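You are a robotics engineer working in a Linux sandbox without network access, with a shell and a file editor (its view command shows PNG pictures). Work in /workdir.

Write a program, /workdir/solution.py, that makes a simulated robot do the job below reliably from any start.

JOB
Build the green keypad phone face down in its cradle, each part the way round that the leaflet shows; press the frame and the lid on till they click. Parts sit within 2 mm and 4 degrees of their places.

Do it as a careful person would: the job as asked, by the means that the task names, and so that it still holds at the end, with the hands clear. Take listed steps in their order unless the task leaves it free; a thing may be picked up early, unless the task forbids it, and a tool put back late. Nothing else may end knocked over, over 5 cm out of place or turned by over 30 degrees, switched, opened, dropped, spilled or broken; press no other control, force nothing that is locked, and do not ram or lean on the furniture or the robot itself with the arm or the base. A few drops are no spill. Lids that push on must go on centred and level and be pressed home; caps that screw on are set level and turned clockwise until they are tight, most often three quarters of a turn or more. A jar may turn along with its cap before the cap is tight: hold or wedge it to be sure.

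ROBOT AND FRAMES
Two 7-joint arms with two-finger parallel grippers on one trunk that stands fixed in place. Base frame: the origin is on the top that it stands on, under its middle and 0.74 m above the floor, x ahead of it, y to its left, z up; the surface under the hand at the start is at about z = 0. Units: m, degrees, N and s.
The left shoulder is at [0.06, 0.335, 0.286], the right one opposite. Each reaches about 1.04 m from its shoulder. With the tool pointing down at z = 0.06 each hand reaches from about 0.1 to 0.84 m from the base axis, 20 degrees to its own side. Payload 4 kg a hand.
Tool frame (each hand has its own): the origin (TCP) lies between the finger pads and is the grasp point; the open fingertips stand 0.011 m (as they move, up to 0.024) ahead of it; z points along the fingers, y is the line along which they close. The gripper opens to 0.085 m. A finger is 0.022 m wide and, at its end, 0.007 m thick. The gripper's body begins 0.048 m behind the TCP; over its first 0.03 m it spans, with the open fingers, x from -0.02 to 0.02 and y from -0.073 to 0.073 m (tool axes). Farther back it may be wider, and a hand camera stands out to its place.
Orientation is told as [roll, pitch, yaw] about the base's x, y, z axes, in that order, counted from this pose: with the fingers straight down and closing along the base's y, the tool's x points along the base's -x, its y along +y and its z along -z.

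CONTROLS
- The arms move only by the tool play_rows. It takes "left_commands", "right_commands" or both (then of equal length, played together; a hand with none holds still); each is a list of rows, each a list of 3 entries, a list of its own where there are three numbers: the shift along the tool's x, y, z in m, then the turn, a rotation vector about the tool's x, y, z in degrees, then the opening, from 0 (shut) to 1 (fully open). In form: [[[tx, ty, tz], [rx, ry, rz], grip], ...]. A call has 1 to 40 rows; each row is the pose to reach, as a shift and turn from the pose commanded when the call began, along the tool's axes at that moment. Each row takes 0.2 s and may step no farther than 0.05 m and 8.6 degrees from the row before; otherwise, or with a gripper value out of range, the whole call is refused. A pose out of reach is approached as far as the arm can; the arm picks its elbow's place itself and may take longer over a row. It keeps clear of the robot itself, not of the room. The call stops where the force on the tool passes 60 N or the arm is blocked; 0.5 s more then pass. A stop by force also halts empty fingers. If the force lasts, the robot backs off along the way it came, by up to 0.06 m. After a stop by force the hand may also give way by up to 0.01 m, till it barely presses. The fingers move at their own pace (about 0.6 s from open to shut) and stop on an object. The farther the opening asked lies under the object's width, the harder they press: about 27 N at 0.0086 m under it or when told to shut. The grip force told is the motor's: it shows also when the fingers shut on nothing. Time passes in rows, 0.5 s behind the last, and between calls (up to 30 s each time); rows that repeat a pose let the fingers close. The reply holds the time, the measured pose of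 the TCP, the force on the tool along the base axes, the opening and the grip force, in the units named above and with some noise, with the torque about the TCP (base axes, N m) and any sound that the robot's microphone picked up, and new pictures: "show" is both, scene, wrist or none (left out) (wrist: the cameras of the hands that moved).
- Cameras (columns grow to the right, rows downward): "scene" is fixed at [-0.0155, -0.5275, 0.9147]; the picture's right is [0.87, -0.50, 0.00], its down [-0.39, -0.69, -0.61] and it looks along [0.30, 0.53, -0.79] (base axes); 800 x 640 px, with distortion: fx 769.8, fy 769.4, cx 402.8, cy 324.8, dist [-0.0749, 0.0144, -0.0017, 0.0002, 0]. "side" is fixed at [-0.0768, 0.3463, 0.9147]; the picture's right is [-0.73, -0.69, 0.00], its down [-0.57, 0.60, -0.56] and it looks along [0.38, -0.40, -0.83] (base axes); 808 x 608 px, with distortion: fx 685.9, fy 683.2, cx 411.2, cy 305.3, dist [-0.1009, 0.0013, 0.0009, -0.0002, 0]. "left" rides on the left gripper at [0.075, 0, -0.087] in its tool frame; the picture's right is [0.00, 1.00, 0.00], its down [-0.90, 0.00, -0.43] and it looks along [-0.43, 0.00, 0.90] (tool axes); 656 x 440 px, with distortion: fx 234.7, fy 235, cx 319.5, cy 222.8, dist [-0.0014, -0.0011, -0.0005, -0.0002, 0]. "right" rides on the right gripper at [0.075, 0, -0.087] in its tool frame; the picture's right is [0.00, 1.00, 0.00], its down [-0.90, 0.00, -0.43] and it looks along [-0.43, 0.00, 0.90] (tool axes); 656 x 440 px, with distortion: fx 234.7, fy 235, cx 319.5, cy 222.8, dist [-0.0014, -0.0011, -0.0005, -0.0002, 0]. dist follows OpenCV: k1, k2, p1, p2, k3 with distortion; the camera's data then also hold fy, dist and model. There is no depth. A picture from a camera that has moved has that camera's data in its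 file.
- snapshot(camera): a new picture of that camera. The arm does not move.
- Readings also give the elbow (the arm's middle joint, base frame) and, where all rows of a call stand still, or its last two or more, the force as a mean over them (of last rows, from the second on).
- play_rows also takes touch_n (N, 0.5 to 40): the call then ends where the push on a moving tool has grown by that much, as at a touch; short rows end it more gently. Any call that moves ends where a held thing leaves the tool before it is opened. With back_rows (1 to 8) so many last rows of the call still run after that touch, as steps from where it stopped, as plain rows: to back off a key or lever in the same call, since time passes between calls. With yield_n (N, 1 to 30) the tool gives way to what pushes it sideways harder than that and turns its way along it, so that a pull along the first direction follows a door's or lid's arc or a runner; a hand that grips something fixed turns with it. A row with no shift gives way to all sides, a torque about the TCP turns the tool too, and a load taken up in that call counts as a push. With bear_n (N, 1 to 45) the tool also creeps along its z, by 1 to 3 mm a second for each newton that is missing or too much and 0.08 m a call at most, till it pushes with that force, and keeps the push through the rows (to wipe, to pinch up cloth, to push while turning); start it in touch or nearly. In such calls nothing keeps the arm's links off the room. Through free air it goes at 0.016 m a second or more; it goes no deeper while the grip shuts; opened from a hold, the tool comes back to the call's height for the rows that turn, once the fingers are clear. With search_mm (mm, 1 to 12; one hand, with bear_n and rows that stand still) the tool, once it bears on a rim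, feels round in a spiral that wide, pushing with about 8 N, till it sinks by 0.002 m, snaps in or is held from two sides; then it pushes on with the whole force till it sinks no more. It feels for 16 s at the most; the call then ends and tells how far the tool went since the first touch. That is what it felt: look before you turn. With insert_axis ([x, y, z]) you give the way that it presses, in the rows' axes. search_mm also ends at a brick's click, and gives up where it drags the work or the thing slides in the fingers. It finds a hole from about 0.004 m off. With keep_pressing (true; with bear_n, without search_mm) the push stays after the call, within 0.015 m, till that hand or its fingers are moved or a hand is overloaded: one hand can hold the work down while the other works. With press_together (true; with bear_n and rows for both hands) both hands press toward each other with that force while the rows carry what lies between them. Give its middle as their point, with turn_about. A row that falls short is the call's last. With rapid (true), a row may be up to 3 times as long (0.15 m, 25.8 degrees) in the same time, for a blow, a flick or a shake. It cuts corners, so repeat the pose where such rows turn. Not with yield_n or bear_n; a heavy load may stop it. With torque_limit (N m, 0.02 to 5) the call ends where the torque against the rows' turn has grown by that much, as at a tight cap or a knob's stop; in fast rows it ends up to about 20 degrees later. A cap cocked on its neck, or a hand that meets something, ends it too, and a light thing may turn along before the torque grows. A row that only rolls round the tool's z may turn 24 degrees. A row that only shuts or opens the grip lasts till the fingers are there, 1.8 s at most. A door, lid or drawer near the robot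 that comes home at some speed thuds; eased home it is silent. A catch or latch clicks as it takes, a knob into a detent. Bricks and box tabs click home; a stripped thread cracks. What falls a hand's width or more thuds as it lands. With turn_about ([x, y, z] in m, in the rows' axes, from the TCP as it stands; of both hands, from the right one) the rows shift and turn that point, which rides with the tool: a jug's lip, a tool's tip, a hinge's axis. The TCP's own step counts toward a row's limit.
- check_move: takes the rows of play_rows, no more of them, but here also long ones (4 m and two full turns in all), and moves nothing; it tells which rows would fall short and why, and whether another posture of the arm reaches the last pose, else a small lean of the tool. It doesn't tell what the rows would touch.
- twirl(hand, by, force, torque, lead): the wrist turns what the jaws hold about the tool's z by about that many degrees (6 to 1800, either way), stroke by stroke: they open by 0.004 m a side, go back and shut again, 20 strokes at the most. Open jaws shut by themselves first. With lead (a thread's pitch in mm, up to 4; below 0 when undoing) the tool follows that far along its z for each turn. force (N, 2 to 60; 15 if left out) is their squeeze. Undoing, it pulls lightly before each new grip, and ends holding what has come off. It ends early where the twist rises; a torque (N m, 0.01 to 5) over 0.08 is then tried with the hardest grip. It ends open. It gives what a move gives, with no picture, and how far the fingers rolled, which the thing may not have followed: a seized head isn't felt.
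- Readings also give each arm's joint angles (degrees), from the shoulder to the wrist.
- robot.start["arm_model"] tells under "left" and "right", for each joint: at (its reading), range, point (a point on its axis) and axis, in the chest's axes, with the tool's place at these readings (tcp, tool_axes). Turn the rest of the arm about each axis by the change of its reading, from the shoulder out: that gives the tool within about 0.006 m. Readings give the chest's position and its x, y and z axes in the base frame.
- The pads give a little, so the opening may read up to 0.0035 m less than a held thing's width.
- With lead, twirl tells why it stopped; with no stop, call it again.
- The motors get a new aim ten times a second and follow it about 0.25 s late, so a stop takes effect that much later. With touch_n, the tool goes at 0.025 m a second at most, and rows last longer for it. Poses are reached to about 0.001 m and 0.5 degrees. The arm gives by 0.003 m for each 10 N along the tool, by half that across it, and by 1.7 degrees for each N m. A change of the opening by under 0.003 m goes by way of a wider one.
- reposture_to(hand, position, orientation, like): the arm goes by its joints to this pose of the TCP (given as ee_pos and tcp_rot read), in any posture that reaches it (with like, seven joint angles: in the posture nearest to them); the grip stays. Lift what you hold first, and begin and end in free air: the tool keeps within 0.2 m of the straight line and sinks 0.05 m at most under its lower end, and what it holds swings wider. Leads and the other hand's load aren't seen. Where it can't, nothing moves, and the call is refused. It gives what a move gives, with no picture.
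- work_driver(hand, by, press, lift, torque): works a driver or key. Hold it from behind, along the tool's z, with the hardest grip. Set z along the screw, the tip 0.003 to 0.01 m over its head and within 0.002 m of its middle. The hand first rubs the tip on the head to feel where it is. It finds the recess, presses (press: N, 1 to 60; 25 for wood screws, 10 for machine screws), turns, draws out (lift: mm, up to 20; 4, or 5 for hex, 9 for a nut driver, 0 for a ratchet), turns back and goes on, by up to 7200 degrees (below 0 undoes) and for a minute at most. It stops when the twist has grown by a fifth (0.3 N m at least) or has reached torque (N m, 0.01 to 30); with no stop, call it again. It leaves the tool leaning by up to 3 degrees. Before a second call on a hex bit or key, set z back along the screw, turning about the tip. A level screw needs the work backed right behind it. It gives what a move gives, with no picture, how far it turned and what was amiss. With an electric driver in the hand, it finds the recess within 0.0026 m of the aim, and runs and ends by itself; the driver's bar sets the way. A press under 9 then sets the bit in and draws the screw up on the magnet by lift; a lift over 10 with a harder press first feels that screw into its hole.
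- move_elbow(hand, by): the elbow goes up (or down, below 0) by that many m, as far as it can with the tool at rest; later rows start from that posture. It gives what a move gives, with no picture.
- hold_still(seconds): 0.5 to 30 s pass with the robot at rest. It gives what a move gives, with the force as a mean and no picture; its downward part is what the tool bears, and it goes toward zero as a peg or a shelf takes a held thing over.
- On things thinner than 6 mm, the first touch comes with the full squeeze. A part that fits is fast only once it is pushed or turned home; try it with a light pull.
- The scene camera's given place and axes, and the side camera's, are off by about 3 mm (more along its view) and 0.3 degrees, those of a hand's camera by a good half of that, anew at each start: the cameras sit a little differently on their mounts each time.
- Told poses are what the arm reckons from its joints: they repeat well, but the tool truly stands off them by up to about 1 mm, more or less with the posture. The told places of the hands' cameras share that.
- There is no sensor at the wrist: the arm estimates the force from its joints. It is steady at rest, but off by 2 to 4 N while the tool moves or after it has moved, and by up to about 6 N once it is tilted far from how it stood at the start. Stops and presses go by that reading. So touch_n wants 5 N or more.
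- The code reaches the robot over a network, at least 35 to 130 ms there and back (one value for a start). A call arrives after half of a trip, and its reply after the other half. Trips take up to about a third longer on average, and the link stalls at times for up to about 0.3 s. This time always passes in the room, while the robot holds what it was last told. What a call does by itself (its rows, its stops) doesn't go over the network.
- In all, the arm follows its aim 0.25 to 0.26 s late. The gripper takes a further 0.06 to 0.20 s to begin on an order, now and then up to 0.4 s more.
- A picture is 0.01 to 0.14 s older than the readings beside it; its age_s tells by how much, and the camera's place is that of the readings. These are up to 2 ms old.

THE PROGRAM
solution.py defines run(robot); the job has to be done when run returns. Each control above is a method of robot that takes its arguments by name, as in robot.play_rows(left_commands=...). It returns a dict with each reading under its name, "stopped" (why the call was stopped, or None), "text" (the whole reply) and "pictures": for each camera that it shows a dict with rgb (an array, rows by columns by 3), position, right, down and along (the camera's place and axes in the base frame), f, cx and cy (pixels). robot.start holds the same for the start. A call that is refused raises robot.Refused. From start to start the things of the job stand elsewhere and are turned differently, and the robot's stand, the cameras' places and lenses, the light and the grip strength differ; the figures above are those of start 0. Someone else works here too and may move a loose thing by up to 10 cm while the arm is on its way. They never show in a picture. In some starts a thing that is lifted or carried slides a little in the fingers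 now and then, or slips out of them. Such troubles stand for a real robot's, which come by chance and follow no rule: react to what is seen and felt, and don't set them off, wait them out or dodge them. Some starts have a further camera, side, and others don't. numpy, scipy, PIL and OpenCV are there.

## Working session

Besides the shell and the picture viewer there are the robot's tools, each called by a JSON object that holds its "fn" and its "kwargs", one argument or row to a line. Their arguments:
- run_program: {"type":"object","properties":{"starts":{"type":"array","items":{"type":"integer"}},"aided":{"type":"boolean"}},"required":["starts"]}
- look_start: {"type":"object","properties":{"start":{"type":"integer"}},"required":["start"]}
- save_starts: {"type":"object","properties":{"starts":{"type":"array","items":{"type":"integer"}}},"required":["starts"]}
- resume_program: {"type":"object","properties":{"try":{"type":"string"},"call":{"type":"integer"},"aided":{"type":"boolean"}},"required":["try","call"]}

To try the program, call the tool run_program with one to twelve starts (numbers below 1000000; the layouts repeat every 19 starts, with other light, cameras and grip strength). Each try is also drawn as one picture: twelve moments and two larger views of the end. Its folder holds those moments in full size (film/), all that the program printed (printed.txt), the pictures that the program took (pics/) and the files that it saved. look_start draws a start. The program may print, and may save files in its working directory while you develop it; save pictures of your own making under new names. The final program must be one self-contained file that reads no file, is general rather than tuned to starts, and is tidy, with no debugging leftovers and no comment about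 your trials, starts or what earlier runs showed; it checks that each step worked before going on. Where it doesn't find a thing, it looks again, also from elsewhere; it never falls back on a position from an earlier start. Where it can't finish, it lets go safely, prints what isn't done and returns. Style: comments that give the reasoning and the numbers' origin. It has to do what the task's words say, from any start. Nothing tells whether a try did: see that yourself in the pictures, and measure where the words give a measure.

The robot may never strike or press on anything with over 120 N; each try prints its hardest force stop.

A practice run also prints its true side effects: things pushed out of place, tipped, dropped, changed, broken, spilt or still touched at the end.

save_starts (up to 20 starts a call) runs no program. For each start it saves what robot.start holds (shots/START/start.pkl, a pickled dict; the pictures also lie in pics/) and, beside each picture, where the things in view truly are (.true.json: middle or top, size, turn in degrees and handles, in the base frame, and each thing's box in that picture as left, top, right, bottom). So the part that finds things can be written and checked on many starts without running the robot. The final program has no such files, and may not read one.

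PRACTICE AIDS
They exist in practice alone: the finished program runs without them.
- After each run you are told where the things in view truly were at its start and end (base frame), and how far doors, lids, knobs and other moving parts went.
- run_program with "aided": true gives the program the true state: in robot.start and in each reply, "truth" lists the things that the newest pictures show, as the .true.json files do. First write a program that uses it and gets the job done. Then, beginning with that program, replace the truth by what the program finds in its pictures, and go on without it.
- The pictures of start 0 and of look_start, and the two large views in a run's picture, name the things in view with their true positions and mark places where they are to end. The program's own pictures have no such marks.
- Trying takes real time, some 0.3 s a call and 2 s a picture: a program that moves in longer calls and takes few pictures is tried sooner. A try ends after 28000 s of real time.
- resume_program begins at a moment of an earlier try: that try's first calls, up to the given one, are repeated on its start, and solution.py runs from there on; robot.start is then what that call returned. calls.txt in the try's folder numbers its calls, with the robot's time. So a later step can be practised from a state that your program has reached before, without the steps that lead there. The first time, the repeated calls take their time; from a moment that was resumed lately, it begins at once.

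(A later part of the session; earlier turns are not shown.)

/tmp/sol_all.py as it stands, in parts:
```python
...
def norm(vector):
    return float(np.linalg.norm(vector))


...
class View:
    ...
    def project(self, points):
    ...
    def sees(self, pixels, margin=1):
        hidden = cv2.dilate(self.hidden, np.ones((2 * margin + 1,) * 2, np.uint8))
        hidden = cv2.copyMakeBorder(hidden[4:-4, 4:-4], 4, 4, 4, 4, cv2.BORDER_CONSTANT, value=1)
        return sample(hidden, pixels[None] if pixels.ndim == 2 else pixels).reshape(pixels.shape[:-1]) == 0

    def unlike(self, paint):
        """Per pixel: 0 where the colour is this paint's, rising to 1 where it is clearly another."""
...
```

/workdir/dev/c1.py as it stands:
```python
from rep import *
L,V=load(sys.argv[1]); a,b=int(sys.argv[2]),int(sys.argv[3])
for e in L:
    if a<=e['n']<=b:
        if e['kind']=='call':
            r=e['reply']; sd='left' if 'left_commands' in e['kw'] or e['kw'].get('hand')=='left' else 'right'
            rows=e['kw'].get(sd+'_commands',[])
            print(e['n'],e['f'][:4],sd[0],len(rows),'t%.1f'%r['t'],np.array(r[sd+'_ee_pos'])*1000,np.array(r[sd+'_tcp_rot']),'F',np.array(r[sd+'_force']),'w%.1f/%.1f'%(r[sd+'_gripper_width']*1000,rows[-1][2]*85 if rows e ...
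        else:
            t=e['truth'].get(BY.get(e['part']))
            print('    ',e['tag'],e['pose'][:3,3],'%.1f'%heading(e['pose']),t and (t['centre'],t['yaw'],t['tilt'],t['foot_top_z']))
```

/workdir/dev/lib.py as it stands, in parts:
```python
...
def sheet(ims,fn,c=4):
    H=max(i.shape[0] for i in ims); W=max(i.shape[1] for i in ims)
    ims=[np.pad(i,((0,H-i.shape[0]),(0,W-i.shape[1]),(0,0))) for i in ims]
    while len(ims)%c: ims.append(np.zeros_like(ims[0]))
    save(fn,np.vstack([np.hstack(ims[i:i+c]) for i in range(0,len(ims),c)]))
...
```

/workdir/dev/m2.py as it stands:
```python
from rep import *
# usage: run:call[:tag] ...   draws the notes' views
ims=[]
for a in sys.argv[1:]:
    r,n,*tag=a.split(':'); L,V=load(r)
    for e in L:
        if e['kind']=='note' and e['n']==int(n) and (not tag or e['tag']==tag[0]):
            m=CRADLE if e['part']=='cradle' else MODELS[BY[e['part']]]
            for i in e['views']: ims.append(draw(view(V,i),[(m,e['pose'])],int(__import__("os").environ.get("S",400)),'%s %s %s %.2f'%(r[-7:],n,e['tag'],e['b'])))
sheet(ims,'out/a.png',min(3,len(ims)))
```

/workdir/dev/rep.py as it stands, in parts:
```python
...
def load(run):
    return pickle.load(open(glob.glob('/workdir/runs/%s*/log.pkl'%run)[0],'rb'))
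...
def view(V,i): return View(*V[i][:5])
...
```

{"fn": "run_program", "kwargs": {
  "starts": [9,2,3],
  "aided": true
}}

```text
start 9: the program ran to its end; ended at 988 s after 685 calls; force stops 0; side effects: none; picture: runs/018_start9/film.png
truly, at the start (base frame, m): front shell middle [0.398, 0.185, 0.019], turned -94.0 degrees; rubber keypad middle [0.273, 0.195, 0.017], turned -94.0 degrees; small display middle [0.266, 0.101, 0.017], turned -94.0 degrees; earpiece middle [0.212, -0.303, 0.017], turned -89.0 degrees; logic board middle [0.391, 0.092, 0.017], turned -94.0 degrees; round loudspeaker middle [0.257, -0.302, 0.018], turned -89.0 degrees; square camera middle [0.258, -0.358, 0.018], turned -89.0 degrees; vibration motor middle [0.213, -0.359, 0.018], turned -89.0 degrees; slim battery middle [0.231, -0.24, 0.018], turned -89.0 degrees; middle frame middle [0.356, -0.249, 0.014], turned -89.0 degrees; battery lid middle [0.349, -0.386, 0.012], turned -178.0 degrees; keypad phone leaflet middle [0.598, -0.068, 0.133], turned -89.0 degrees; rear parts board middle [0.312, -0.297, 0.008], turned -89.0 degrees; front parts board middle [0.35, 0.142, 0.008], turned -94.0 degrees
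truly, at the end (base frame, m): front shell middle [0.35, -0.07, 0.016], turned -90.0 degrees; rubber keypad middle [0.32, -0.071, 0.015], turned -90.0 degrees; small display middle [0.372, -0.071, 0.015], turned -90.0 degrees; earpiece middle [0.405, -0.07, 0.015], turned -92.0 degrees; logic board middle [0.35, -0.07, 0.019], turned -90.0 degrees; round loudspeaker middle [0.367, -0.163, 0.003], turned 26.0 degrees; square camera middle [0.401, -0.071, 0.027], turned 0.0 degrees; vibration motor middle [0.376, -0.085, 0.026], turned -90.0 degrees; slim battery middle [0.231, -0.24, 0.018], turned -89.0 degrees; middle frame middle [0.35, -0.07, 0.022], turned -90.0 degrees; battery lid middle [0.349, -0.386, 0.012], turned -178.0 degrees; rear parts board middle [0.312, -0.297, 0.008], turned -89.0 degrees; camera rest middle [0.3, 0.69, 0.008], turned -90.0 degrees; keypad phone leaflet middle [0.598, -0.068, 0.133], turned -89.0 degrees; front parts board middle [0.35, 0.142, 0.008], turned -94.0 degrees; orange phone cover middle [0.35, 0.55, 0.031], turned -90.0 degrees
Trying again: the left hand did not get to its pose (stopped in row 3 (left hand): the held thing left the tool; the commanded pose is now the measured one).
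Trying again: the left hand did not get to its pose (stopped in row 10 (left hand): the held thing left the tool; the commanded pose is now the measured one).
Trying again: the loudspeaker is not to be found.
Trying again: the loudspeaker is not to be found.
Trying again: the loudspeaker is not to be found.
Trying again: the loudspeaker is not to be found.
Trying again: the loudspeaker is not to be found.
Not done: the loudspeaker could not be put in
calls 685 t 988.2

start 2: the program ran to its end; ended at 379 s after 306 calls; force stops 0; side effects: none; picture: runs/018_start2/film.png
truly, at the start (base frame, m): front shell middle [0.328, 0.336, 0.019], turned -69.0 degrees; rubber keypad middle [0.212, 0.291, 0.017], turned -69.0 degrees; small display middle [0.246, 0.203, 0.017], turned -69.0 degrees; earpiece middle [0.235, -0.17, 0.017], turned -71.0 degrees; logic board middle [0.362, 0.249, 0.017], turned -69.0 degrees; round loudspeaker middle [0.277, -0.156, 0.018], turned -71.0 degrees; square camera middle [0.295, -0.209, 0.018], turned -71.0 degrees; vibration motor middle [0.253, -0.223, 0.018], turned -71.0 degrees; slim battery middle [0.234, -0.105, 0.018], turned -71.0 degrees; middle frame middle [0.173, 0.051, 0.006], turned -94.0 degrees; battery lid middle [0.294, -0.302, 0.009], turned 164.0 degrees; keypad phone leaflet middle [0.618, 0.204, 0.133], turned -91.0 degrees; rear parts board middle [0.328, -0.135, 0.008], turned -71.0 degrees; front parts board middle [0.303, 0.276, 0.008], turned -69.0 degrees
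truly, at the end (base frame, m): front shell middle [0.35, 0.08, 0.016], turned -90.0 degrees; rubber keypad middle [0.32, 0.08, 0.015], turned -91.0 degrees; small display middle [0.372, 0.081, 0.015], turned -90.0 degrees; earpiece middle [0.405, 0.081, 0.015], turned -88.0 degrees; logic board middle [0.356, 0.131, 0.011], turned -90.0 degrees; round loudspeaker middle [0.277, -0.156, 0.018], turned -71.0 degrees; square camera middle [0.295, -0.209, 0.018], turned -71.0 degrees; vibration motor middle [0.253, -0.223, 0.018], turned -71.0 degrees; slim battery middle [0.234, -0.105, 0.018], turned -71.0 degrees; middle frame middle [0.173, 0.051, 0.006], turned -94.0 degrees; battery lid middle [0.294, -0.302, 0.009], turned 164.0 degrees; front parts board middle [0.303, 0.276, 0.008], turned -69.0 degrees; orange phone cover middle [0.35, 0.7, 0.031], turned -90.0 degrees; keypad phone leaflet middle [0.618, 0.204, 0.133], turned -91.0 degrees; camera rest middle [0.3, 0.84, 0.008], turned -90.0 degrees; rear parts board middle [0.328, -0.135, 0.008], turned -71.0 degrees
Trying again: the right hand did not get to its pose (stopped in row 7 (right hand): the held thing left the tool; the commanded pose is now the measured one).
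Trying again: the fingers closed to 45.2 mm on the logic board.
Trying again: the fingers closed to 46.8 mm on the logic board.
Trying again: the right hand did not get to its pose (stopped in row 4 (right hand): the held thing left the tool; the commanded pose is now the measured one).
Trying again: the right hand did not get to its pose (stopped in row 3 (right hand): the held thing left the tool; the commanded pose is now the measured one).
Trying again: the fingers closed to 36.7 mm on the logic board.
Not done: the logic board could not be put in
calls 306 t 379.1

start 3: the program ran to its end; ended at 164 s after 133 calls; force stops 0; side effects: none; picture: runs/018_start3/film.png
truly, at the start (base frame, m): front shell middle [0.331, 0.298, 0.019], turned -80.0 degrees; rubber keypad middle [0.208, 0.276, 0.017], turned -80.0 degrees; small display middle [0.224, 0.184, 0.017], turned -80.0 degrees; earpiece middle [0.225, -0.113, 0.017], turned -94.0 degrees; logic board middle [0.347, 0.205, 0.017], turned -80.0 degrees; round loudspeaker middle [0.27, -0.116, 0.018], turned -94.0 degrees; square camera middle [0.266, -0.172, 0.018], turned -94.0 degrees; vibration motor middle [0.222, -0.169, 0.018], turned -94.0 degrees; slim battery middle [0.249, -0.053, 0.018], turned -94.0 degrees; middle frame middle [0.407, -0.06, 0.014], turned -64.0 degrees; battery lid middle [0.355, -0.217, 0.012], turned 56.0 degrees; front parts board middle [0.295, 0.244, 0.008], turned -80.0 degrees; keypad phone leaflet middle [0.617, 0.096, 0.133], turned -87.0 degrees; rear parts board middle [0.325, -0.116, 0.008], turned -94.0 degrees; red scrap tray middle [0.31, 0.545, 0.011], turned -90.0 degrees
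truly, at the end (base frame, m): front shell middle [0.35, 0.08, 0.016], turned -90.0 degrees; rubber keypad middle [0.208, 0.276, 0.017], turned -80.0 degrees; small display middle [0.224, 0.184, 0.017], turned -80.0 degrees; earpiece middle [0.406, 0.08, 0.015], turned -90.0 degrees; logic board middle [0.347, 0.205, 0.017], turned -80.0 degrees; round loudspeaker middle [0.27, -0.116, 0.018], turned -94.0 degrees; square camera middle [0.266, -0.172, 0.018], turned -94.0 degrees; vibration motor middle [0.222, -0.169, 0.018], turned -94.0 degrees; slim battery middle [0.249, -0.053, 0.018], turned -94.0 degrees; middle frame middle [0.407, -0.06, 0.014], turned -64.0 degrees; battery lid middle [0.355, -0.217, 0.012], turned 56.0 degrees; keypad phone leaflet middle [0.617, 0.096, 0.133], turned -87.0 degrees; front parts board middle [0.295, 0.244, 0.008], turned -80.0 degrees; black rubber pad middle [0.14, -0.615, 0.018], turned -90.0 degrees; rear parts board middle [0.325, -0.116, 0.008], turned -94.0 degrees; pink phone body middle [0.24, -0.615, 0.019], turned -90.0 degrees
Trying again: the earpiece is not to be seen at its place.
Trying again: the fingers closed to 5.1 mm on the earpiece.
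Trying again: the earpiece is no longer under the hand.
Trying again: the fingers closed to 6.5 mm on the earpiece.
Trying again: the earpiece is no longer under the hand.
Trying again: the earpiece is no longer under the hand.
Not done: the earpiece could not be put in
calls 133 t 163.9
```

```bash
cd /workdir && python dev/rep.py 018_start9 speaker | head -40; echo; python dev/rep.py 018_start2 logic | head -70
```

```text
== 018_start9
24 l survey  peaker 0.20 0.00 [0.5 2.0 0.0 0.0 0.0 0.0] z 15-21 t0
300 l measure peaker 0.17 0.98 [-0.3 -0.0 0.0 0.1 -0.1 -0.0] z 15-21 t0
302 l last    peaker 0.00 0.93 [-0.2 0.4 -0.1 0.1 -0.1 -0.0] z 15-21 t0
303 l ground  peaker 6.93 0.00 [-0.2 0.4 -0.1 0.1 -0.1 -0.0] z 15-20 t0
306 l closed  peaker 20.00 13.30 [-0.2 -0.6 0.0 0.2 -0.2 -0.0] z 15-21 t3
308 l held    peaker 0.00 0.96 [-0.1 -0.5 1.1 0.1 -0.4 -0.0] z 27-34 t3 in tool [0.2 -0.2 26.1]
309 l trouble peaker 0.00 0.00 [-9.3 -100.7 63.0 -0.2 -179.9 -0.0] z 0-6 t180
313 l measure peaker 0.39 0.19 [-43.8 -112.6 24.7 -0.0 0.0 -0.1] z 0-6 t180
333 r survey  peaker 0.39 0.00 [36.8 76.7 22.0 0.0 0.0 0.0] z 0-6 t180
337 r measure peaker 0.38 0.22 [42.3 72.6 14.3 0.0 -0.0 -0.0] z 0-6 t180
337 r measure peaker 0.36 0.29 [-67.7 74.4 20.8 0.1 0.0 0.0] z 0-6 t180
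356 l survey  peaker 0.36 0.00 [43.0 94.0 0.0 0.0 0.0 0.0] z 0-6 t180
360 l measure peaker 0.48 0.23 [47.2 110.2 22.4 0.0 0.0 0.0] z 0-6 t180
360 l measure peaker 0.39 0.20 [48.7 74.7 24.9 0.0 0.0 0.0] z 0-6 t180
380 r survey  peaker 0.40 0.00 [-70.8 76.4 22.0 0.0 0.0 0.0] z 0-6 t180
380 r trouble peaker 0.00 0.00 [-73.3 -27.8 125.1 0.0 179.2 -15.5] z 0-6 t180
384 r measure peaker 0.38 0.16 [-71.1 -4.1 26.9 -0.0 -0.0 0.0] z 0-6 t180
406 l survey  peaker 0.40 0.00 [-70.8 76.7 22.0 0.0 0.0 0.0] z 0-6 t180
426 r survey  peaker 0.36 0.00 [-73.2 72.7 22.0 0.0 0.0 0.0] z 0-6 t180
432 r measure peaker 0.40 0.21 [-74.1 72.2 12.6 -0.0 0.0 0.0] z 0-6 t180
432 r measure peaker 0.39 0.20 [-74.3 72.2 12.1 0.0 0.0 -0.0] z 0-6 t180
452 l survey  peaker 0.41 0.00 [44.3 64.0 0.0 0.0 0.0 0.0] z 0-6 t180
452 l trouble peaker 0.00 0.00 [263.0 27.3 125.1 0.1 179.1 15.4] z 0-6 t180
456 l measure peaker 0.42 0.38 [128.6 -51.7 19.4 0.0 -0.0 -0.1] z 0-6 t180
478 r survey  peaker 0.41 0.00 [-57.0 69.9 22.0 0.0 0.0 0.0] z 0-6 t180
501 l survey  peaker 0.36 0.00 [28.0 63.0 8.0 0.0 0.0 0.0] z 0-6 t180
507 l measure peaker 0.44 0.22 [22.7 70.5 13.8 -0.0 0.0 0.0] z 0-6 t180
507 l measure peaker 0.36 0.39 [-61.7 114.7 28.1 0.0 -0.0 -0.0] z 0-6 t180
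525 r survey  peaker 0.40 0.00 [43.0 64.7 0.0 0.0 0.0 0.0] z 0-6 t180
525 r trouble peaker 0.00 0.00 [-73.7 -26.7 124.7 0.2 178.9 -16.0] z 0-6 t180
529 r measure peaker 0.37 0.24 [-69.4 -59.7 23.2 -0.0 0.0 -0.1] z 0-6 t180
554 l survey  peaker 0.41 0.00 [43.0 63.9 0.0 0.0 0.0 0.0] z 0-6 t180
578 r survey  peaker 0.37 0.00 [36.8 112.2 22.0 0.0 0.0 0.0] z 0-6 t180
583 r measure peaker 0.45 0.17 [43.2 109.0 4.6 0.0 0.0 0.0] z 0-6 t180
583 r measure peaker 0.39 0.22 [-65.9 86.5 22.9 -0.0 -0.0 -0.0] z 0-6 t180
605 l survey  peaker 0.41 0.00 [43.0 63.6 0.0 0.0 0.0 0.0] z 0-6 t180
605 l trouble peaker 0.00 0.00 [262.5 26.4 124.3 -0.2 179.1 16.5] z 0-6 t180
609 l measure peaker 0.43 0.00 [126.8 -53.8 18.5 -0.0 -0.0 0.2] z 0-6 t180
634 r survey  peaker 0.41 0.00 [43.0 64.6 0.0 0.0 0.0 0.0] z 0-6 t180

== 018_start2
21 l survey   board 0.12 0.00 [-0.0 -1.5 0.0 0.0 0.0 -1.0] z 15-20 t0
163 r measure  board 0.09 0.96 [0.4 0.1 0.3 -0.0 -0.2 -0.1] z 15-20 t0
165 r last     board 0.00 0.99 [0.4 0.2 0.2 -0.0 -0.2 0.0] z 15-20 t0
166 r ground   board 7.20 0.00 [0.4 0.2 0.2 -0.0 -0.2 0.0] z 15-20 t0
169 r closed   board 48.80 12.60 [0.3 0.2 0.0 0.0 -0.1 -0.0] z 15-20 t1
171 r held     board 0.00 1.00 [0.3 0.0 -0.0 0.9 -0.1 0.1] z 27-32 t1 in tool [0.2 -0.1 18.8]
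172 r trouble  board 0.00 0.00 [-3.8 -48.6 64.8 179.2 1.6 0.0] z 0-21 t19
176 r measure  board 0.14 0.98 [0.5 -0.5 9.2 -19.1 -0.4 -0.5] z 0-21 t19
180 r measure  board 0.10 0.95 [-0.0 -0.3 8.3 -18.9 0.0 -0.2] z 0-21 t19
182 r last     board 0.00 0.93 [-0.0 -0.2 8.3 -19.0 -0.1 -0.1] z 0-21 t19
183 r ground   board 8.73 0.00 [-0.0 -0.2 8.3 -19.0 -0.1 -0.1] z 0-21 t19
200 r closed   board 45.20 0.30 [-0.0 -3.2 8.3 -19.0 -0.1 -0.1] z 0-19 t17
200 r trouble  board 0.00 0.00 [0.3 5.5 28.7 161.5 -0.0 0.3] z 0-19 t17
209 r measure  board 0.14 0.97 [0.0 -0.7 6.7 -16.5 0.2 -0.2] z 0-19 t17
212 r last     board 0.00 0.99 [0.2 -0.7 7.0 -16.7 0.1 -0.1] z 0-19 t17
213 r ground   board 5.68 0.00 [0.2 -0.7 7.0 -16.7 0.1 -0.1] z 0-19 t17
226 r closed   board 46.80 7.30 [0.2 1.3 7.0 -16.7 0.1 -0.1] z 0-20 t19
226 r trouble  board 0.00 0.00 [16.3 4.4 28.2 163.2 -0.0 -0.0] z 0-20 t19
233 r measure  board 0.12 0.93 [-0.3 -0.5 7.1 -17.2 0.5 -0.1] z 0-19 t18
235 r last     board 0.00 0.95 [-0.0 -0.8 7.6 -17.3 0.2 -0.1] z 0-19 t18
236 r ground   board 6.66 0.00 [-0.0 -0.8 7.6 -17.3 0.2 -0.1] z 0-19 t18
249 r closed   board 47.50 7.60 [-0.0 2.2 7.6 -17.3 0.2 -0.1] z 0-21 t20
250 r trouble  board 0.00 0.00 [-14.4 5.2 29.8 161.8 -0.4 -0.2] z 0-22 t21
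254 r measure  board 0.07 0.99 [-0.1 -0.6 9.9 -19.1 -1.0 -0.2] z 0-22 t21
258 r measure  board 0.13 0.99 [-0.1 -0.9 8.8 -20.4 0.0 -0.2] z 0-22 t21
260 r last     board 0.00 0.99 [-0.0 -0.7 8.9 -20.5 -0.1 -0.1] z 0-22 t21
261 r ground   board 7.71 0.00 [-0.0 -0.7 8.9 -20.5 -0.1 -0.1] z 0-22 t21
275 r closed   board 47.50 7.40 [-0.0 1.3 8.9 -20.5 -0.1 -0.1] z 0-24 t23
276 r trouble  board 0.00 0.00 [-15.7 3.8 31.9 158.6 -0.7 -0.1] z 0-23 t22
280 r measure  board 0.09 0.88 [0.5 -1.1 9.1 -20.9 -0.0 -0.2] z 0-23 t22
284 r measure  board 0.14 0.92 [0.7 -0.9 9.3 -21.6 -0.1 -0.4] z 0-23 t22
286 r last     board 0.00 0.97 [0.8 -0.8 9.5 -21.6 -0.2 -0.2] z 0-23 t22
287 r ground   board 8.39 0.00 [0.8 -0.8 9.5 -21.6 -0.2 -0.2] z 0-23 t22
302 r closed   board 36.70 0.90 [0.8 -0.8 9.5 -21.6 -0.2 -0.2] z 0-22 t21
302 r trouble  board 0.00 0.00 [-13.4 8.7 31.3 158.5 -0.5 0.3] z 0-22 t21
```

```bash
cd /workdir && python dev/rep.py 018_start3 earpiece | head -40; python dev/rep.py 018_start9,018_start2,018_start3 seated
```

```text
== 018_start3
21 l survey  rpiece 0.19 0.00 [-0.0 -1.3 0.0 0.0 0.0 11.5] z 15-18 t0
55 l measure rpiece 0.20 0.93 [-0.7 -0.5 0.4 0.0 0.1 0.6] z 15-18 t0
57 l last    rpiece 0.00 0.84 [-1.6 -0.5 0.3 0.0 0.1 0.7] z 15-18 t0
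58 l ground  rpiece 7.81 0.00 [-1.6 -0.5 0.3 0.0 0.1 0.7] z 15-18 t0
61 l closed  rpiece 9.20 15.90 [-1.2 0.5 -1.5 0.0 0.1 -0.2] z 16-19 t2
63 l held    rpiece 0.00 0.76 [0.0 -0.8 0.2 -0.4 0.5 -0.2] z 28-31 t2 in tool [0.1 -0.3 23.2]
67 l held    rpiece 0.00 1.00 [-0.6 -0.1 1.3 -0.4 -0.1 -0.2] z 26-30 t2 in tool [0.2 -0.1 22.6]
69 l held    rpiece 0.00 1.00 [-1.3 -0.3 1.3 0.1 -0.5 0.3] z 18-21 t2 in tool [0.6 -0.2 22.1]
72 l over    rpiece 0.00 0.00 [-0.6 0.0 1.4 0.1 -0.5 -0.2] z 18-22 t2 seat [0.2 0.2 6.0 0.1 -0.2 0.2]
72 l down    rpiece 5.96 6.14 [-0.6 0.0 1.4 0.1 -0.5 -0.2] z 18-22 t2 seat [0.2 0.2 6.0 0.1 -0.2 0.2]
78 l seated  rpiece 0.00 0.54 [-0.2 -0.1 -0.3 -0.0 -0.2 -2.4] z 14-17 t0 seat [-0.1 0.0 0.1 -0.0 -0.0 0.5]
78 l trouble rpiece 0.00 0.00 [56.3 -1.7 33.7 -3.5 -179.9 -0.2] z 14-17 t0
82 l measure rpiece 0.09 0.57 [-0.6 0.1 2.9 -0.0 -0.0 2.1] z 14-17 t0
87 l measure rpiece 0.11 0.57 [1.5 -0.0 0.9 0.0 0.1 -2.2] z 14-17 t0
89 l last    rpiece 0.00 0.56 [1.8 0.1 1.0 0.0 0.1 -2.2] z 14-17 t0
90 l ground  rpiece -0.53 0.00 [1.8 0.1 1.0 0.0 0.1 -2.2] z 14-17 t0
93 l closed  rpiece 5.10 0.00 [1.8 0.2 2.0 0.0 0.1 0.8] z 13-17 t0
93 l trouble rpiece 0.00 0.00 [-2.2 -0.3 27.5 -1.3 179.6 -0.2] z 13-17 t0
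99 l measure rpiece 0.11 0.60 [1.2 -0.2 0.7 -0.0 0.1 -5.6] z 14-17 t0
101 l last    rpiece 0.00 0.49 [1.6 -0.2 0.7 -0.0 0.1 -5.1] z 14-17 t0
101 l trouble rpiece 0.00 0.00 [-1.6 0.0 32.2 -9.1 -179.6 0.1] z 14-17 t0
107 l measure rpiece 0.09 0.57 [1.2 -0.1 0.6 0.0 0.1 -3.1] z 14-17 t0
109 l last    rpiece 0.00 0.58 [1.6 -0.0 0.7 0.0 0.2 -3.1] z 14-17 t0
110 l ground  rpiece -0.51 0.00 [1.6 -0.0 0.7 0.0 0.2 -3.1] z 14-17 t0
115 l closed  rpiece 6.50 0.10 [1.6 1.0 0.7 0.0 0.2 -2.1] z 14-17 t1
115 l trouble rpiece 0.00 0.00 [-1.5 -1.0 26.4 3.1 179.8 0.3] z 14-17 t1
121 l measure rpiece 0.12 0.59 [0.6 0.8 -0.5 0.0 0.0 -4.2] z 14-17 t0
123 l last    rpiece 0.00 0.54 [0.3 0.3 -0.4 0.0 0.1 -3.6] z 14-17 t0
123 l trouble rpiece 0.00 0.00 [-0.7 -0.9 30.7 6.6 179.7 -0.3] z 14-17 t0
129 l measure rpiece 0.08 0.65 [0.9 0.3 0.2 0.0 0.1 -3.5] z 14-17 t0
131 l last    rpiece 0.00 0.55 [0.9 0.4 0.3 0.0 0.1 -3.3] z 14-17 t0
131 l trouble rpiece 0.00 0.00 [-0.8 -0.1 32.1 6.0 179.8 -0.0] z 14-17 t0
== 018_start9
56 l seated   shell 0.00 0.88 [0.1 -0.5 0.8 0.4 -0.4 -0.1] z 12-21 t0 seat [0.2 -0.3 0.3 0.2 -0.3 0.1]
85 l seated  rpiece 0.00 0.71 [-1.4 0.0 0.6 -0.3 -0.2 0.3] z 14-17 t0 seat [0.0 -0.0 0.6 -0.0 -0.0 -1.7]
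109 l seated  isplay 0.00 1.00 [-0.4 0.2 -0.3 0.2 -0.0 -0.2] z 14-17 t0 seat [-0.2 -0.2 -0.3 0.1 -0.1 -0.1]
136 l seated  keypad 0.00 0.97 [0.9 0.2 0.8 0.2 -0.9 0.3] z 14-17 t0 seat [0.5 -0.2 1.0 0.2 -0.9 0.3]
147 l seated  keypad 0.00 1.00 [-0.4 0.1 0.3 0.1 -0.1 0.1] z 14-17 t0 seat [0.1 -0.2 0.4 0.2 -0.0 0.4]
191 l seated   board 0.00 0.87 [-0.4 0.3 -0.6 0.2 0.4 -0.4] z 17-22 t0 seat [-0.6 0.0 -0.6 0.1 0.4 -0.6]
218 l seated   frame 0.00 0.84 [0.5 -0.2 -0.1 -0.1 0.3 0.2] z 17-28 t0 seat [0.1 -0.4 -0.1 -0.0 0.5 0.1]
229 l seated   frame 0.00 0.81 [0.4 0.0 -0.4 0.3 0.1 -0.1] z 17-28 t0 seat [0.1 -0.2 -0.4 0.2 0.1 -0.2]
264 l seated   motor 0.00 0.83 [0.1 0.2 0.6 0.1 -0.1 -0.2] z 23-29 t0 seat [-0.4 0.3 0.2 -0.0 -0.1 -0.3]
296 l seated  camera 0.00 0.96 [-0.4 0.2 0.6 -0.0 0.1 0.1] z 23-30 t0 seat [0.2 -0.2 -0.5 0.0 0.1 0.2]
== 018_start2
53 l seated   shell 0.00 0.87 [-0.3 0.0 0.1 0.5 -0.5 -0.4] z 12-21 t0 seat [0.1 -0.2 0.1 0.5 -0.4 -0.2]
87 l seated  rpiece 0.00 0.73 [1.8 0.4 -0.4 -0.2 0.2 0.0] z 14-17 t0 seat [0.1 -0.2 0.4 -0.0 0.1 0.5]
122 r seated  isplay 0.00 1.00 [0.1 0.5 -0.3 0.0 0.0 -0.2] z 14-17 t0 seat [0.1 -0.3 -0.2 0.1 0.1 0.3]
150 r seated  keypad 0.00 1.00 [0.0 0.1 0.3 -0.1 -1.5 -0.2] z 14-18 t2 seat [0.4 -0.1 0.8 -0.0 -1.4 0.1]
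159 r seated  keypad 0.00 0.99 [0.4 0.3 -0.0 -0.0 -0.2 -0.1] z 14-17 t0 seat [-0.3 0.2 0.7 -0.0 -0.0 0.2]
== 018_start3
49 l seated   shell 0.00 0.74 [0.5 0.8 0.5 0.6 -0.9 -0.2] z 12-21 t0 seat [0.3 0.3 0.4 0.6 -0.7 0.0]
78 l seated  rpiece 0.00 0.54 [-0.2 -0.1 -0.3 -0.0 -0.2 -2.4] z 14-17 t0 seat [-0.1 0.0 0.1 -0.0 -0.0 0.5]
```

```bash
cd /workdir && python dev/c1.py 018_start9 306 313; python dev/c1.py 018_start2 169 176; ls runs | tr '\n' ' '; python - <<'EOF'
import sys; sys.path.insert(0,'dev')
from rep import *
for run,n in (('018_start9',309),('018_start2',172)):
    L,V=load(run)
    for e in L:
        if e['kind']=='call' and e['n']==n:
            print(e['reply']['text'][:600]); sd='left' if 'left_commands' in e['kw'] else 'right'
            print(np.array([r[0] for r in e['kw'][sd+'_commands']])*1000)
EOF
```

```text
306 play l 2 t376.8 [256.5 -301.7 41.5] [0.0 0.4 180.0] F [1.0 0.0 -0.6] w20.0/17.0 13.3  
     closed [256.8 -301.6 15.0] 0.0 ([0.257, -0.301, 0.018], -89.0, 3, [0.015, 0.021])
307 play l 3 t378.0 [256.5 -301.7 54.2] [0.0 0.4 180.0] F [0.3 -1.0 0.4] w20.0/17.0 13.9  
     held [256.9 -301.5 28.1] -0.0 ([0.257, -0.301, 0.03], -89.0, 3, [0.027, 0.034])
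309 play l 10 t381.2 [376.3 -62.3 63.0] [0.0 0.1 179.9] F [0.8 -1.5 0.7] w16.8/17.0 0.0 stopped in row 10 (left hand): the held thing left the tool; 
     trouble [376.3 -62.3 63.0] 179.9 ([0.367, -0.163, 0.003], 26.0, 180, [0.0, 0.006])
310 play l 2 t382.4 [376.3 -62.3 63.1] [0.0 0.1 179.9] F [0.6 -1.0 0.7] w22.8/22.8 0.2  
311 play l 1 t383.2 [376.3 -62.3 68.2] [0.0 0.2 179.9] F [-0.3 -0.7 -1.1] w22.8/22.8 0.1  
312 play l 2 t384.7 [376.0 -62.5 109.8] [0.2 0.2 179.9] F [-0.1 -0.3 0.7] w85.2/85.0 0.0  
     measure [410.8 -50.4 24.7] 179.9 ([0.367, -0.163, 0.003], 26.0, 180, [0.0, 0.006])
169 play r 2 t223.7 [362.1 249.2 34.3] [0.0 0.0 -158.7] F [1.1 -1.4 0.8] w48.8/45.9 12.6  
     closed [362.2 249.3 15.0] 21.0 ([0.362, 0.249, 0.018], -69.0, 1, [0.015, 0.02])
170 play r 3 t224.8 [362.1 249.0 45.8] [0.0 0.1 -158.7] F [0.7 -0.2 0.7] w48.8/45.9 13.4  
     held [362.3 249.1 27.0] 21.1 ([0.362, 0.249, 0.029], -69.0, 1, [0.027, 0.032])
172 play r 7 t226.9 [351.2 86.4 64.8] [0.8 0.0 -179.0] F [-0.1 -1.1 -0.2] w44.8/45.9 0.2 stopped in row 7 (right hand): the held thing left the tool; 
     trouble [351.2 86.4 64.8] -179.0 ([0.355, 0.135, 0.01], -90.0, 19, [0.0, 0.021])
173 play r 2 t228.4 [351.2 87.4 65.1] [0.8 0.0 -179.0] F [-0.1 -1.6 -0.2] w50.8/50.8 0.1  
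174 play r 1 t229.2 [351.2 87.4 65.1] [0.8 0.0 -179.0] F [-0.1 -1.4 -0.1] w50.8/50.8 0.1  
175 play r 2 t230.1 [351.4 87.5 110.6] [0.7 0.0 -179.0] F [0.9 -0.8 0.2] w84.8/85.0 0.2  
     measure [355.5 134.5 9.2] -0.6 ([0.355, 0.135, 0.01], -90.0, 19, [0.0, 0.021])
002_start0 003_start0 004_start0 005_start0 006_start12 007_start1 007_start12 007_start15 007_start18 007_start4 007_start8 008_start12 008_start4 009_start0 009_start10 009_start14 009_start17 009_start23 009_start31 009_start5 009_start9 010_start0 010_start5 011_start0 011_start5 011_start9 012_start0 012_start5 013_start0 013_start5 013_start9 014_start5 014_start9 015_start0 015_start14 015_start8 015_start9 016_start8 016_start9 017_start8 017_start9 018_start2 018_start3 018_start9 t: 381.2
left_ee_pos: [0.3763, -0.0623, 0.063]
left_tcp_rot: [0.0, 0.1, 179.9]
left_force: [0.8, -1.5, 0.7]
left_moment: [0.07, 0.11, 0.06]
left_gripper_width: 0.0168
left_finger_force: 0.0
left_joint angles: [55.2, 42.3, 6.7, 93.4, -6.3, 44.5, -45.6]
left_elbow: [0.226, 0.0999, 0.5969]
right_ee_pos: [0.1496, -0.7207, 0.2007]
right_tcp_rot: [0.0, 0.0, 103.2]
right_force: [-0.6, 0.9, 1.2]
right_moment: [-0.28, 0.0, -0.3]
right_gripper_width: 0.0852
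right_finger_force: 0.0
right_joint angles: [-76.5, 19.1, 1.0, 104.3, -0.4, 56.6, 0.9]
right_elbow: [0.0869, -0.4651, 0.683]
left joints allow a tur
[[0.1 -0.0 -16.5]
 [22.1 -30.8 -16.3]
 [41.9 -61.4 -16.2]
 [59.6 -91.9 -16.0]
 [75.4 -122.2 -15.9]
 [89.1 -152.1 -15.7]
 [101.1 -181.6 -15.6]
 [111.3 -210.7 -15.5]
 [119.8 -239.1 -15.3]
 [119.7 -239.1 -7.4]]
t: 226.9
left_ee_pos: [0.1498, 0.7195, 0.2004]
left_tcp_rot: [0.1, -0.1, -102.9]
left_force: [0.5, -0.5, 1.5]
left_moment: [0.13, 0.1, -0.02]
left_gripper_width: 0.0851
left_finger_force: 0.0
left_joint angles: [-53.3, 20.5, 32.0, 105.2, -12.8, 57.9, 13.4]
left_elbow: [0.1449, 0.4549, 0.679]
right_ee_pos: [0.3512, 0.0864, 0.0648]
right_tcp_rot: [0.8, 0.0, -179.0]
right_force: [-0.1, -1.1, -0.2]
right_moment: [0.02, -0.06, 0.06]
right_gripper_width: 0.0448
right_finger_force: 0.2
right_joint angles: [54.5, 43.0, -1.1, 91.3, 1.7, 46.4, -55.5]
right_elbow: [0.2309, -0.0999, 0.5941]
right joints a
[[0.0 -0.0 -19.2]
 [-13.9 34.6 -19.2]
 [-28.1 67.2 -19.2]
 [-42.6 97.8 -19.3]
 [-57.1 126.6 -19.3]
 [-71.8 153.6 -19.4]
 [-71.8 153.6 -3.4]]
```

```bash
cd /workdir && python - <<'EOF'
import sys; sys.path.insert(0,'dev')
from rep import *
L,V=load('014_start5')
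seen=set()
for e in L:
    if e['kind']=='note' and e['tag']=='touch' and e['part'] not in seen:
        seen.add(e['part']); print(e['n'],e['part'],'%.2f %.2f'%(e['a'],e['b']))
EOF
rm -f out/a.png; S=330 python dev/m2.py 018_start3:78:seated 018_start3:57:last 018_start3:63:held 018_start2:87:seated
```

```text
53 front shell -0.15 0.00
140 earpiece -0.23 0.00
228 display -0.13 3.12
334 keypad -0.39 0.00
422 logic board -0.87 0.00
504 middle frame -0.21 -0.60
549 vibration motor -0.72 0.00
636 square camera -0.35 0.00
719 loudspeaker -0.92 0.00
803 battery -0.09 0.00
889 lid -0.38 -0.54
```

View /workdir/out/a.png

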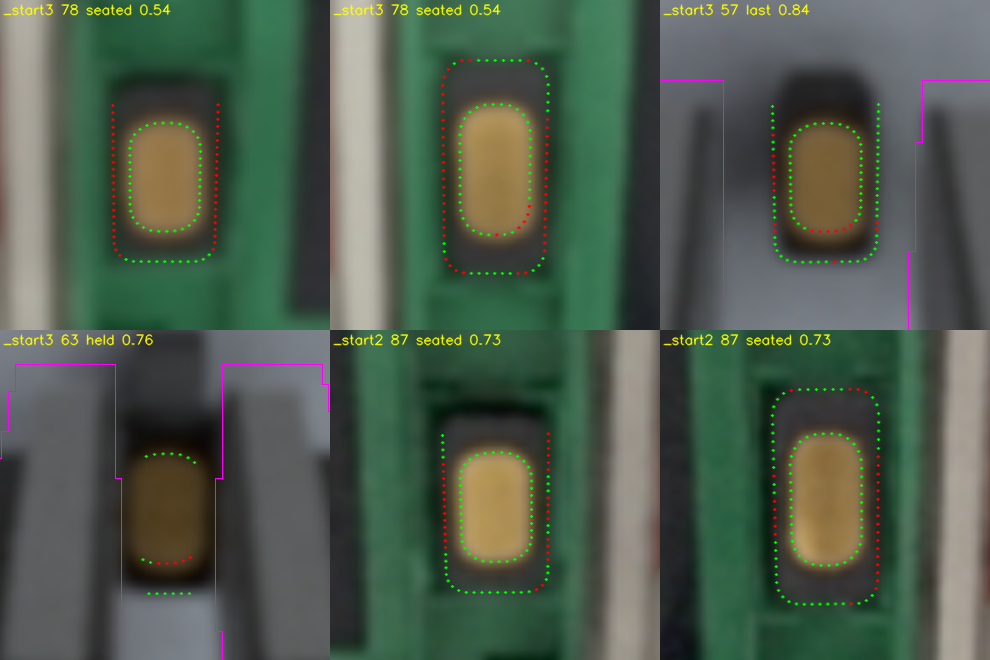

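```bash
cd /workdir && rm -f out/a.png && cat > dev/q1.py <<'EOF'
from rep import *
L,V=load('018_start9')
P=np.array([367,-163,6.])
ims=[]
for i in range(len(V)):
    t=V[i][5].get('round loudspeaker')
    if t and t['tilt']==180:
        v=view(V,i); px=v.project(P[None])
        if v.sees(px,6)[0] and len(ims)<3 and norm(v.camera[:3,3]-P)<260:
            x,y=px[0].astype(int); im=np.clip(v.image,0,255).astype(np.uint8)
            M=np.array([[3,0,165-3*x],[0,3,165-3*y]],float); ims.append(cv2.warpAffine(im,M,(330,330),flags=cv2.INTER_CUBIC))
            print(i,[float('%.2f'%c[y,x]) for c in v.colour],v.unlike('white')[y,x])
sheet(ims,'out/a.png',3)
import collections
M=collections.defaultdict(list)
for f in glob.glob('runs/01[0-8]*/log.pkl'):
    try: L,V=pickle.load(open(f,'rb'))
    except Exception: continue
    for e in L:
        if e.get('kind')=='note' and e['tag']=='survey' and e['n']<30: M[e['part']].append(e['a'])
for k,v in M.items(): print(k,'%.2f %.2f'%(min(v),max(v)),len(v))
EOF
python dev/q1.py
```

```text
90 [5.56, -0.01, 0.01] 0.010730656
96 [4.85, 0.04, -0.03] 0.0
97 [5.24, 0.02, -0.02] 0.0
front shell 0.02 0.05 13
middle frame 0.07 0.24 13
logic board 0.10 0.12 13
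battery 0.06 0.14 13
display 0.15 0.22 13
keypad 0.14 0.23 13
loudspeaker 0.17 0.20 13
earpiece 0.15 0.20 13
vibration motor 0.05 0.09 13
square camera 0.02 0.09 13
lid 0.03 0.09 13
```

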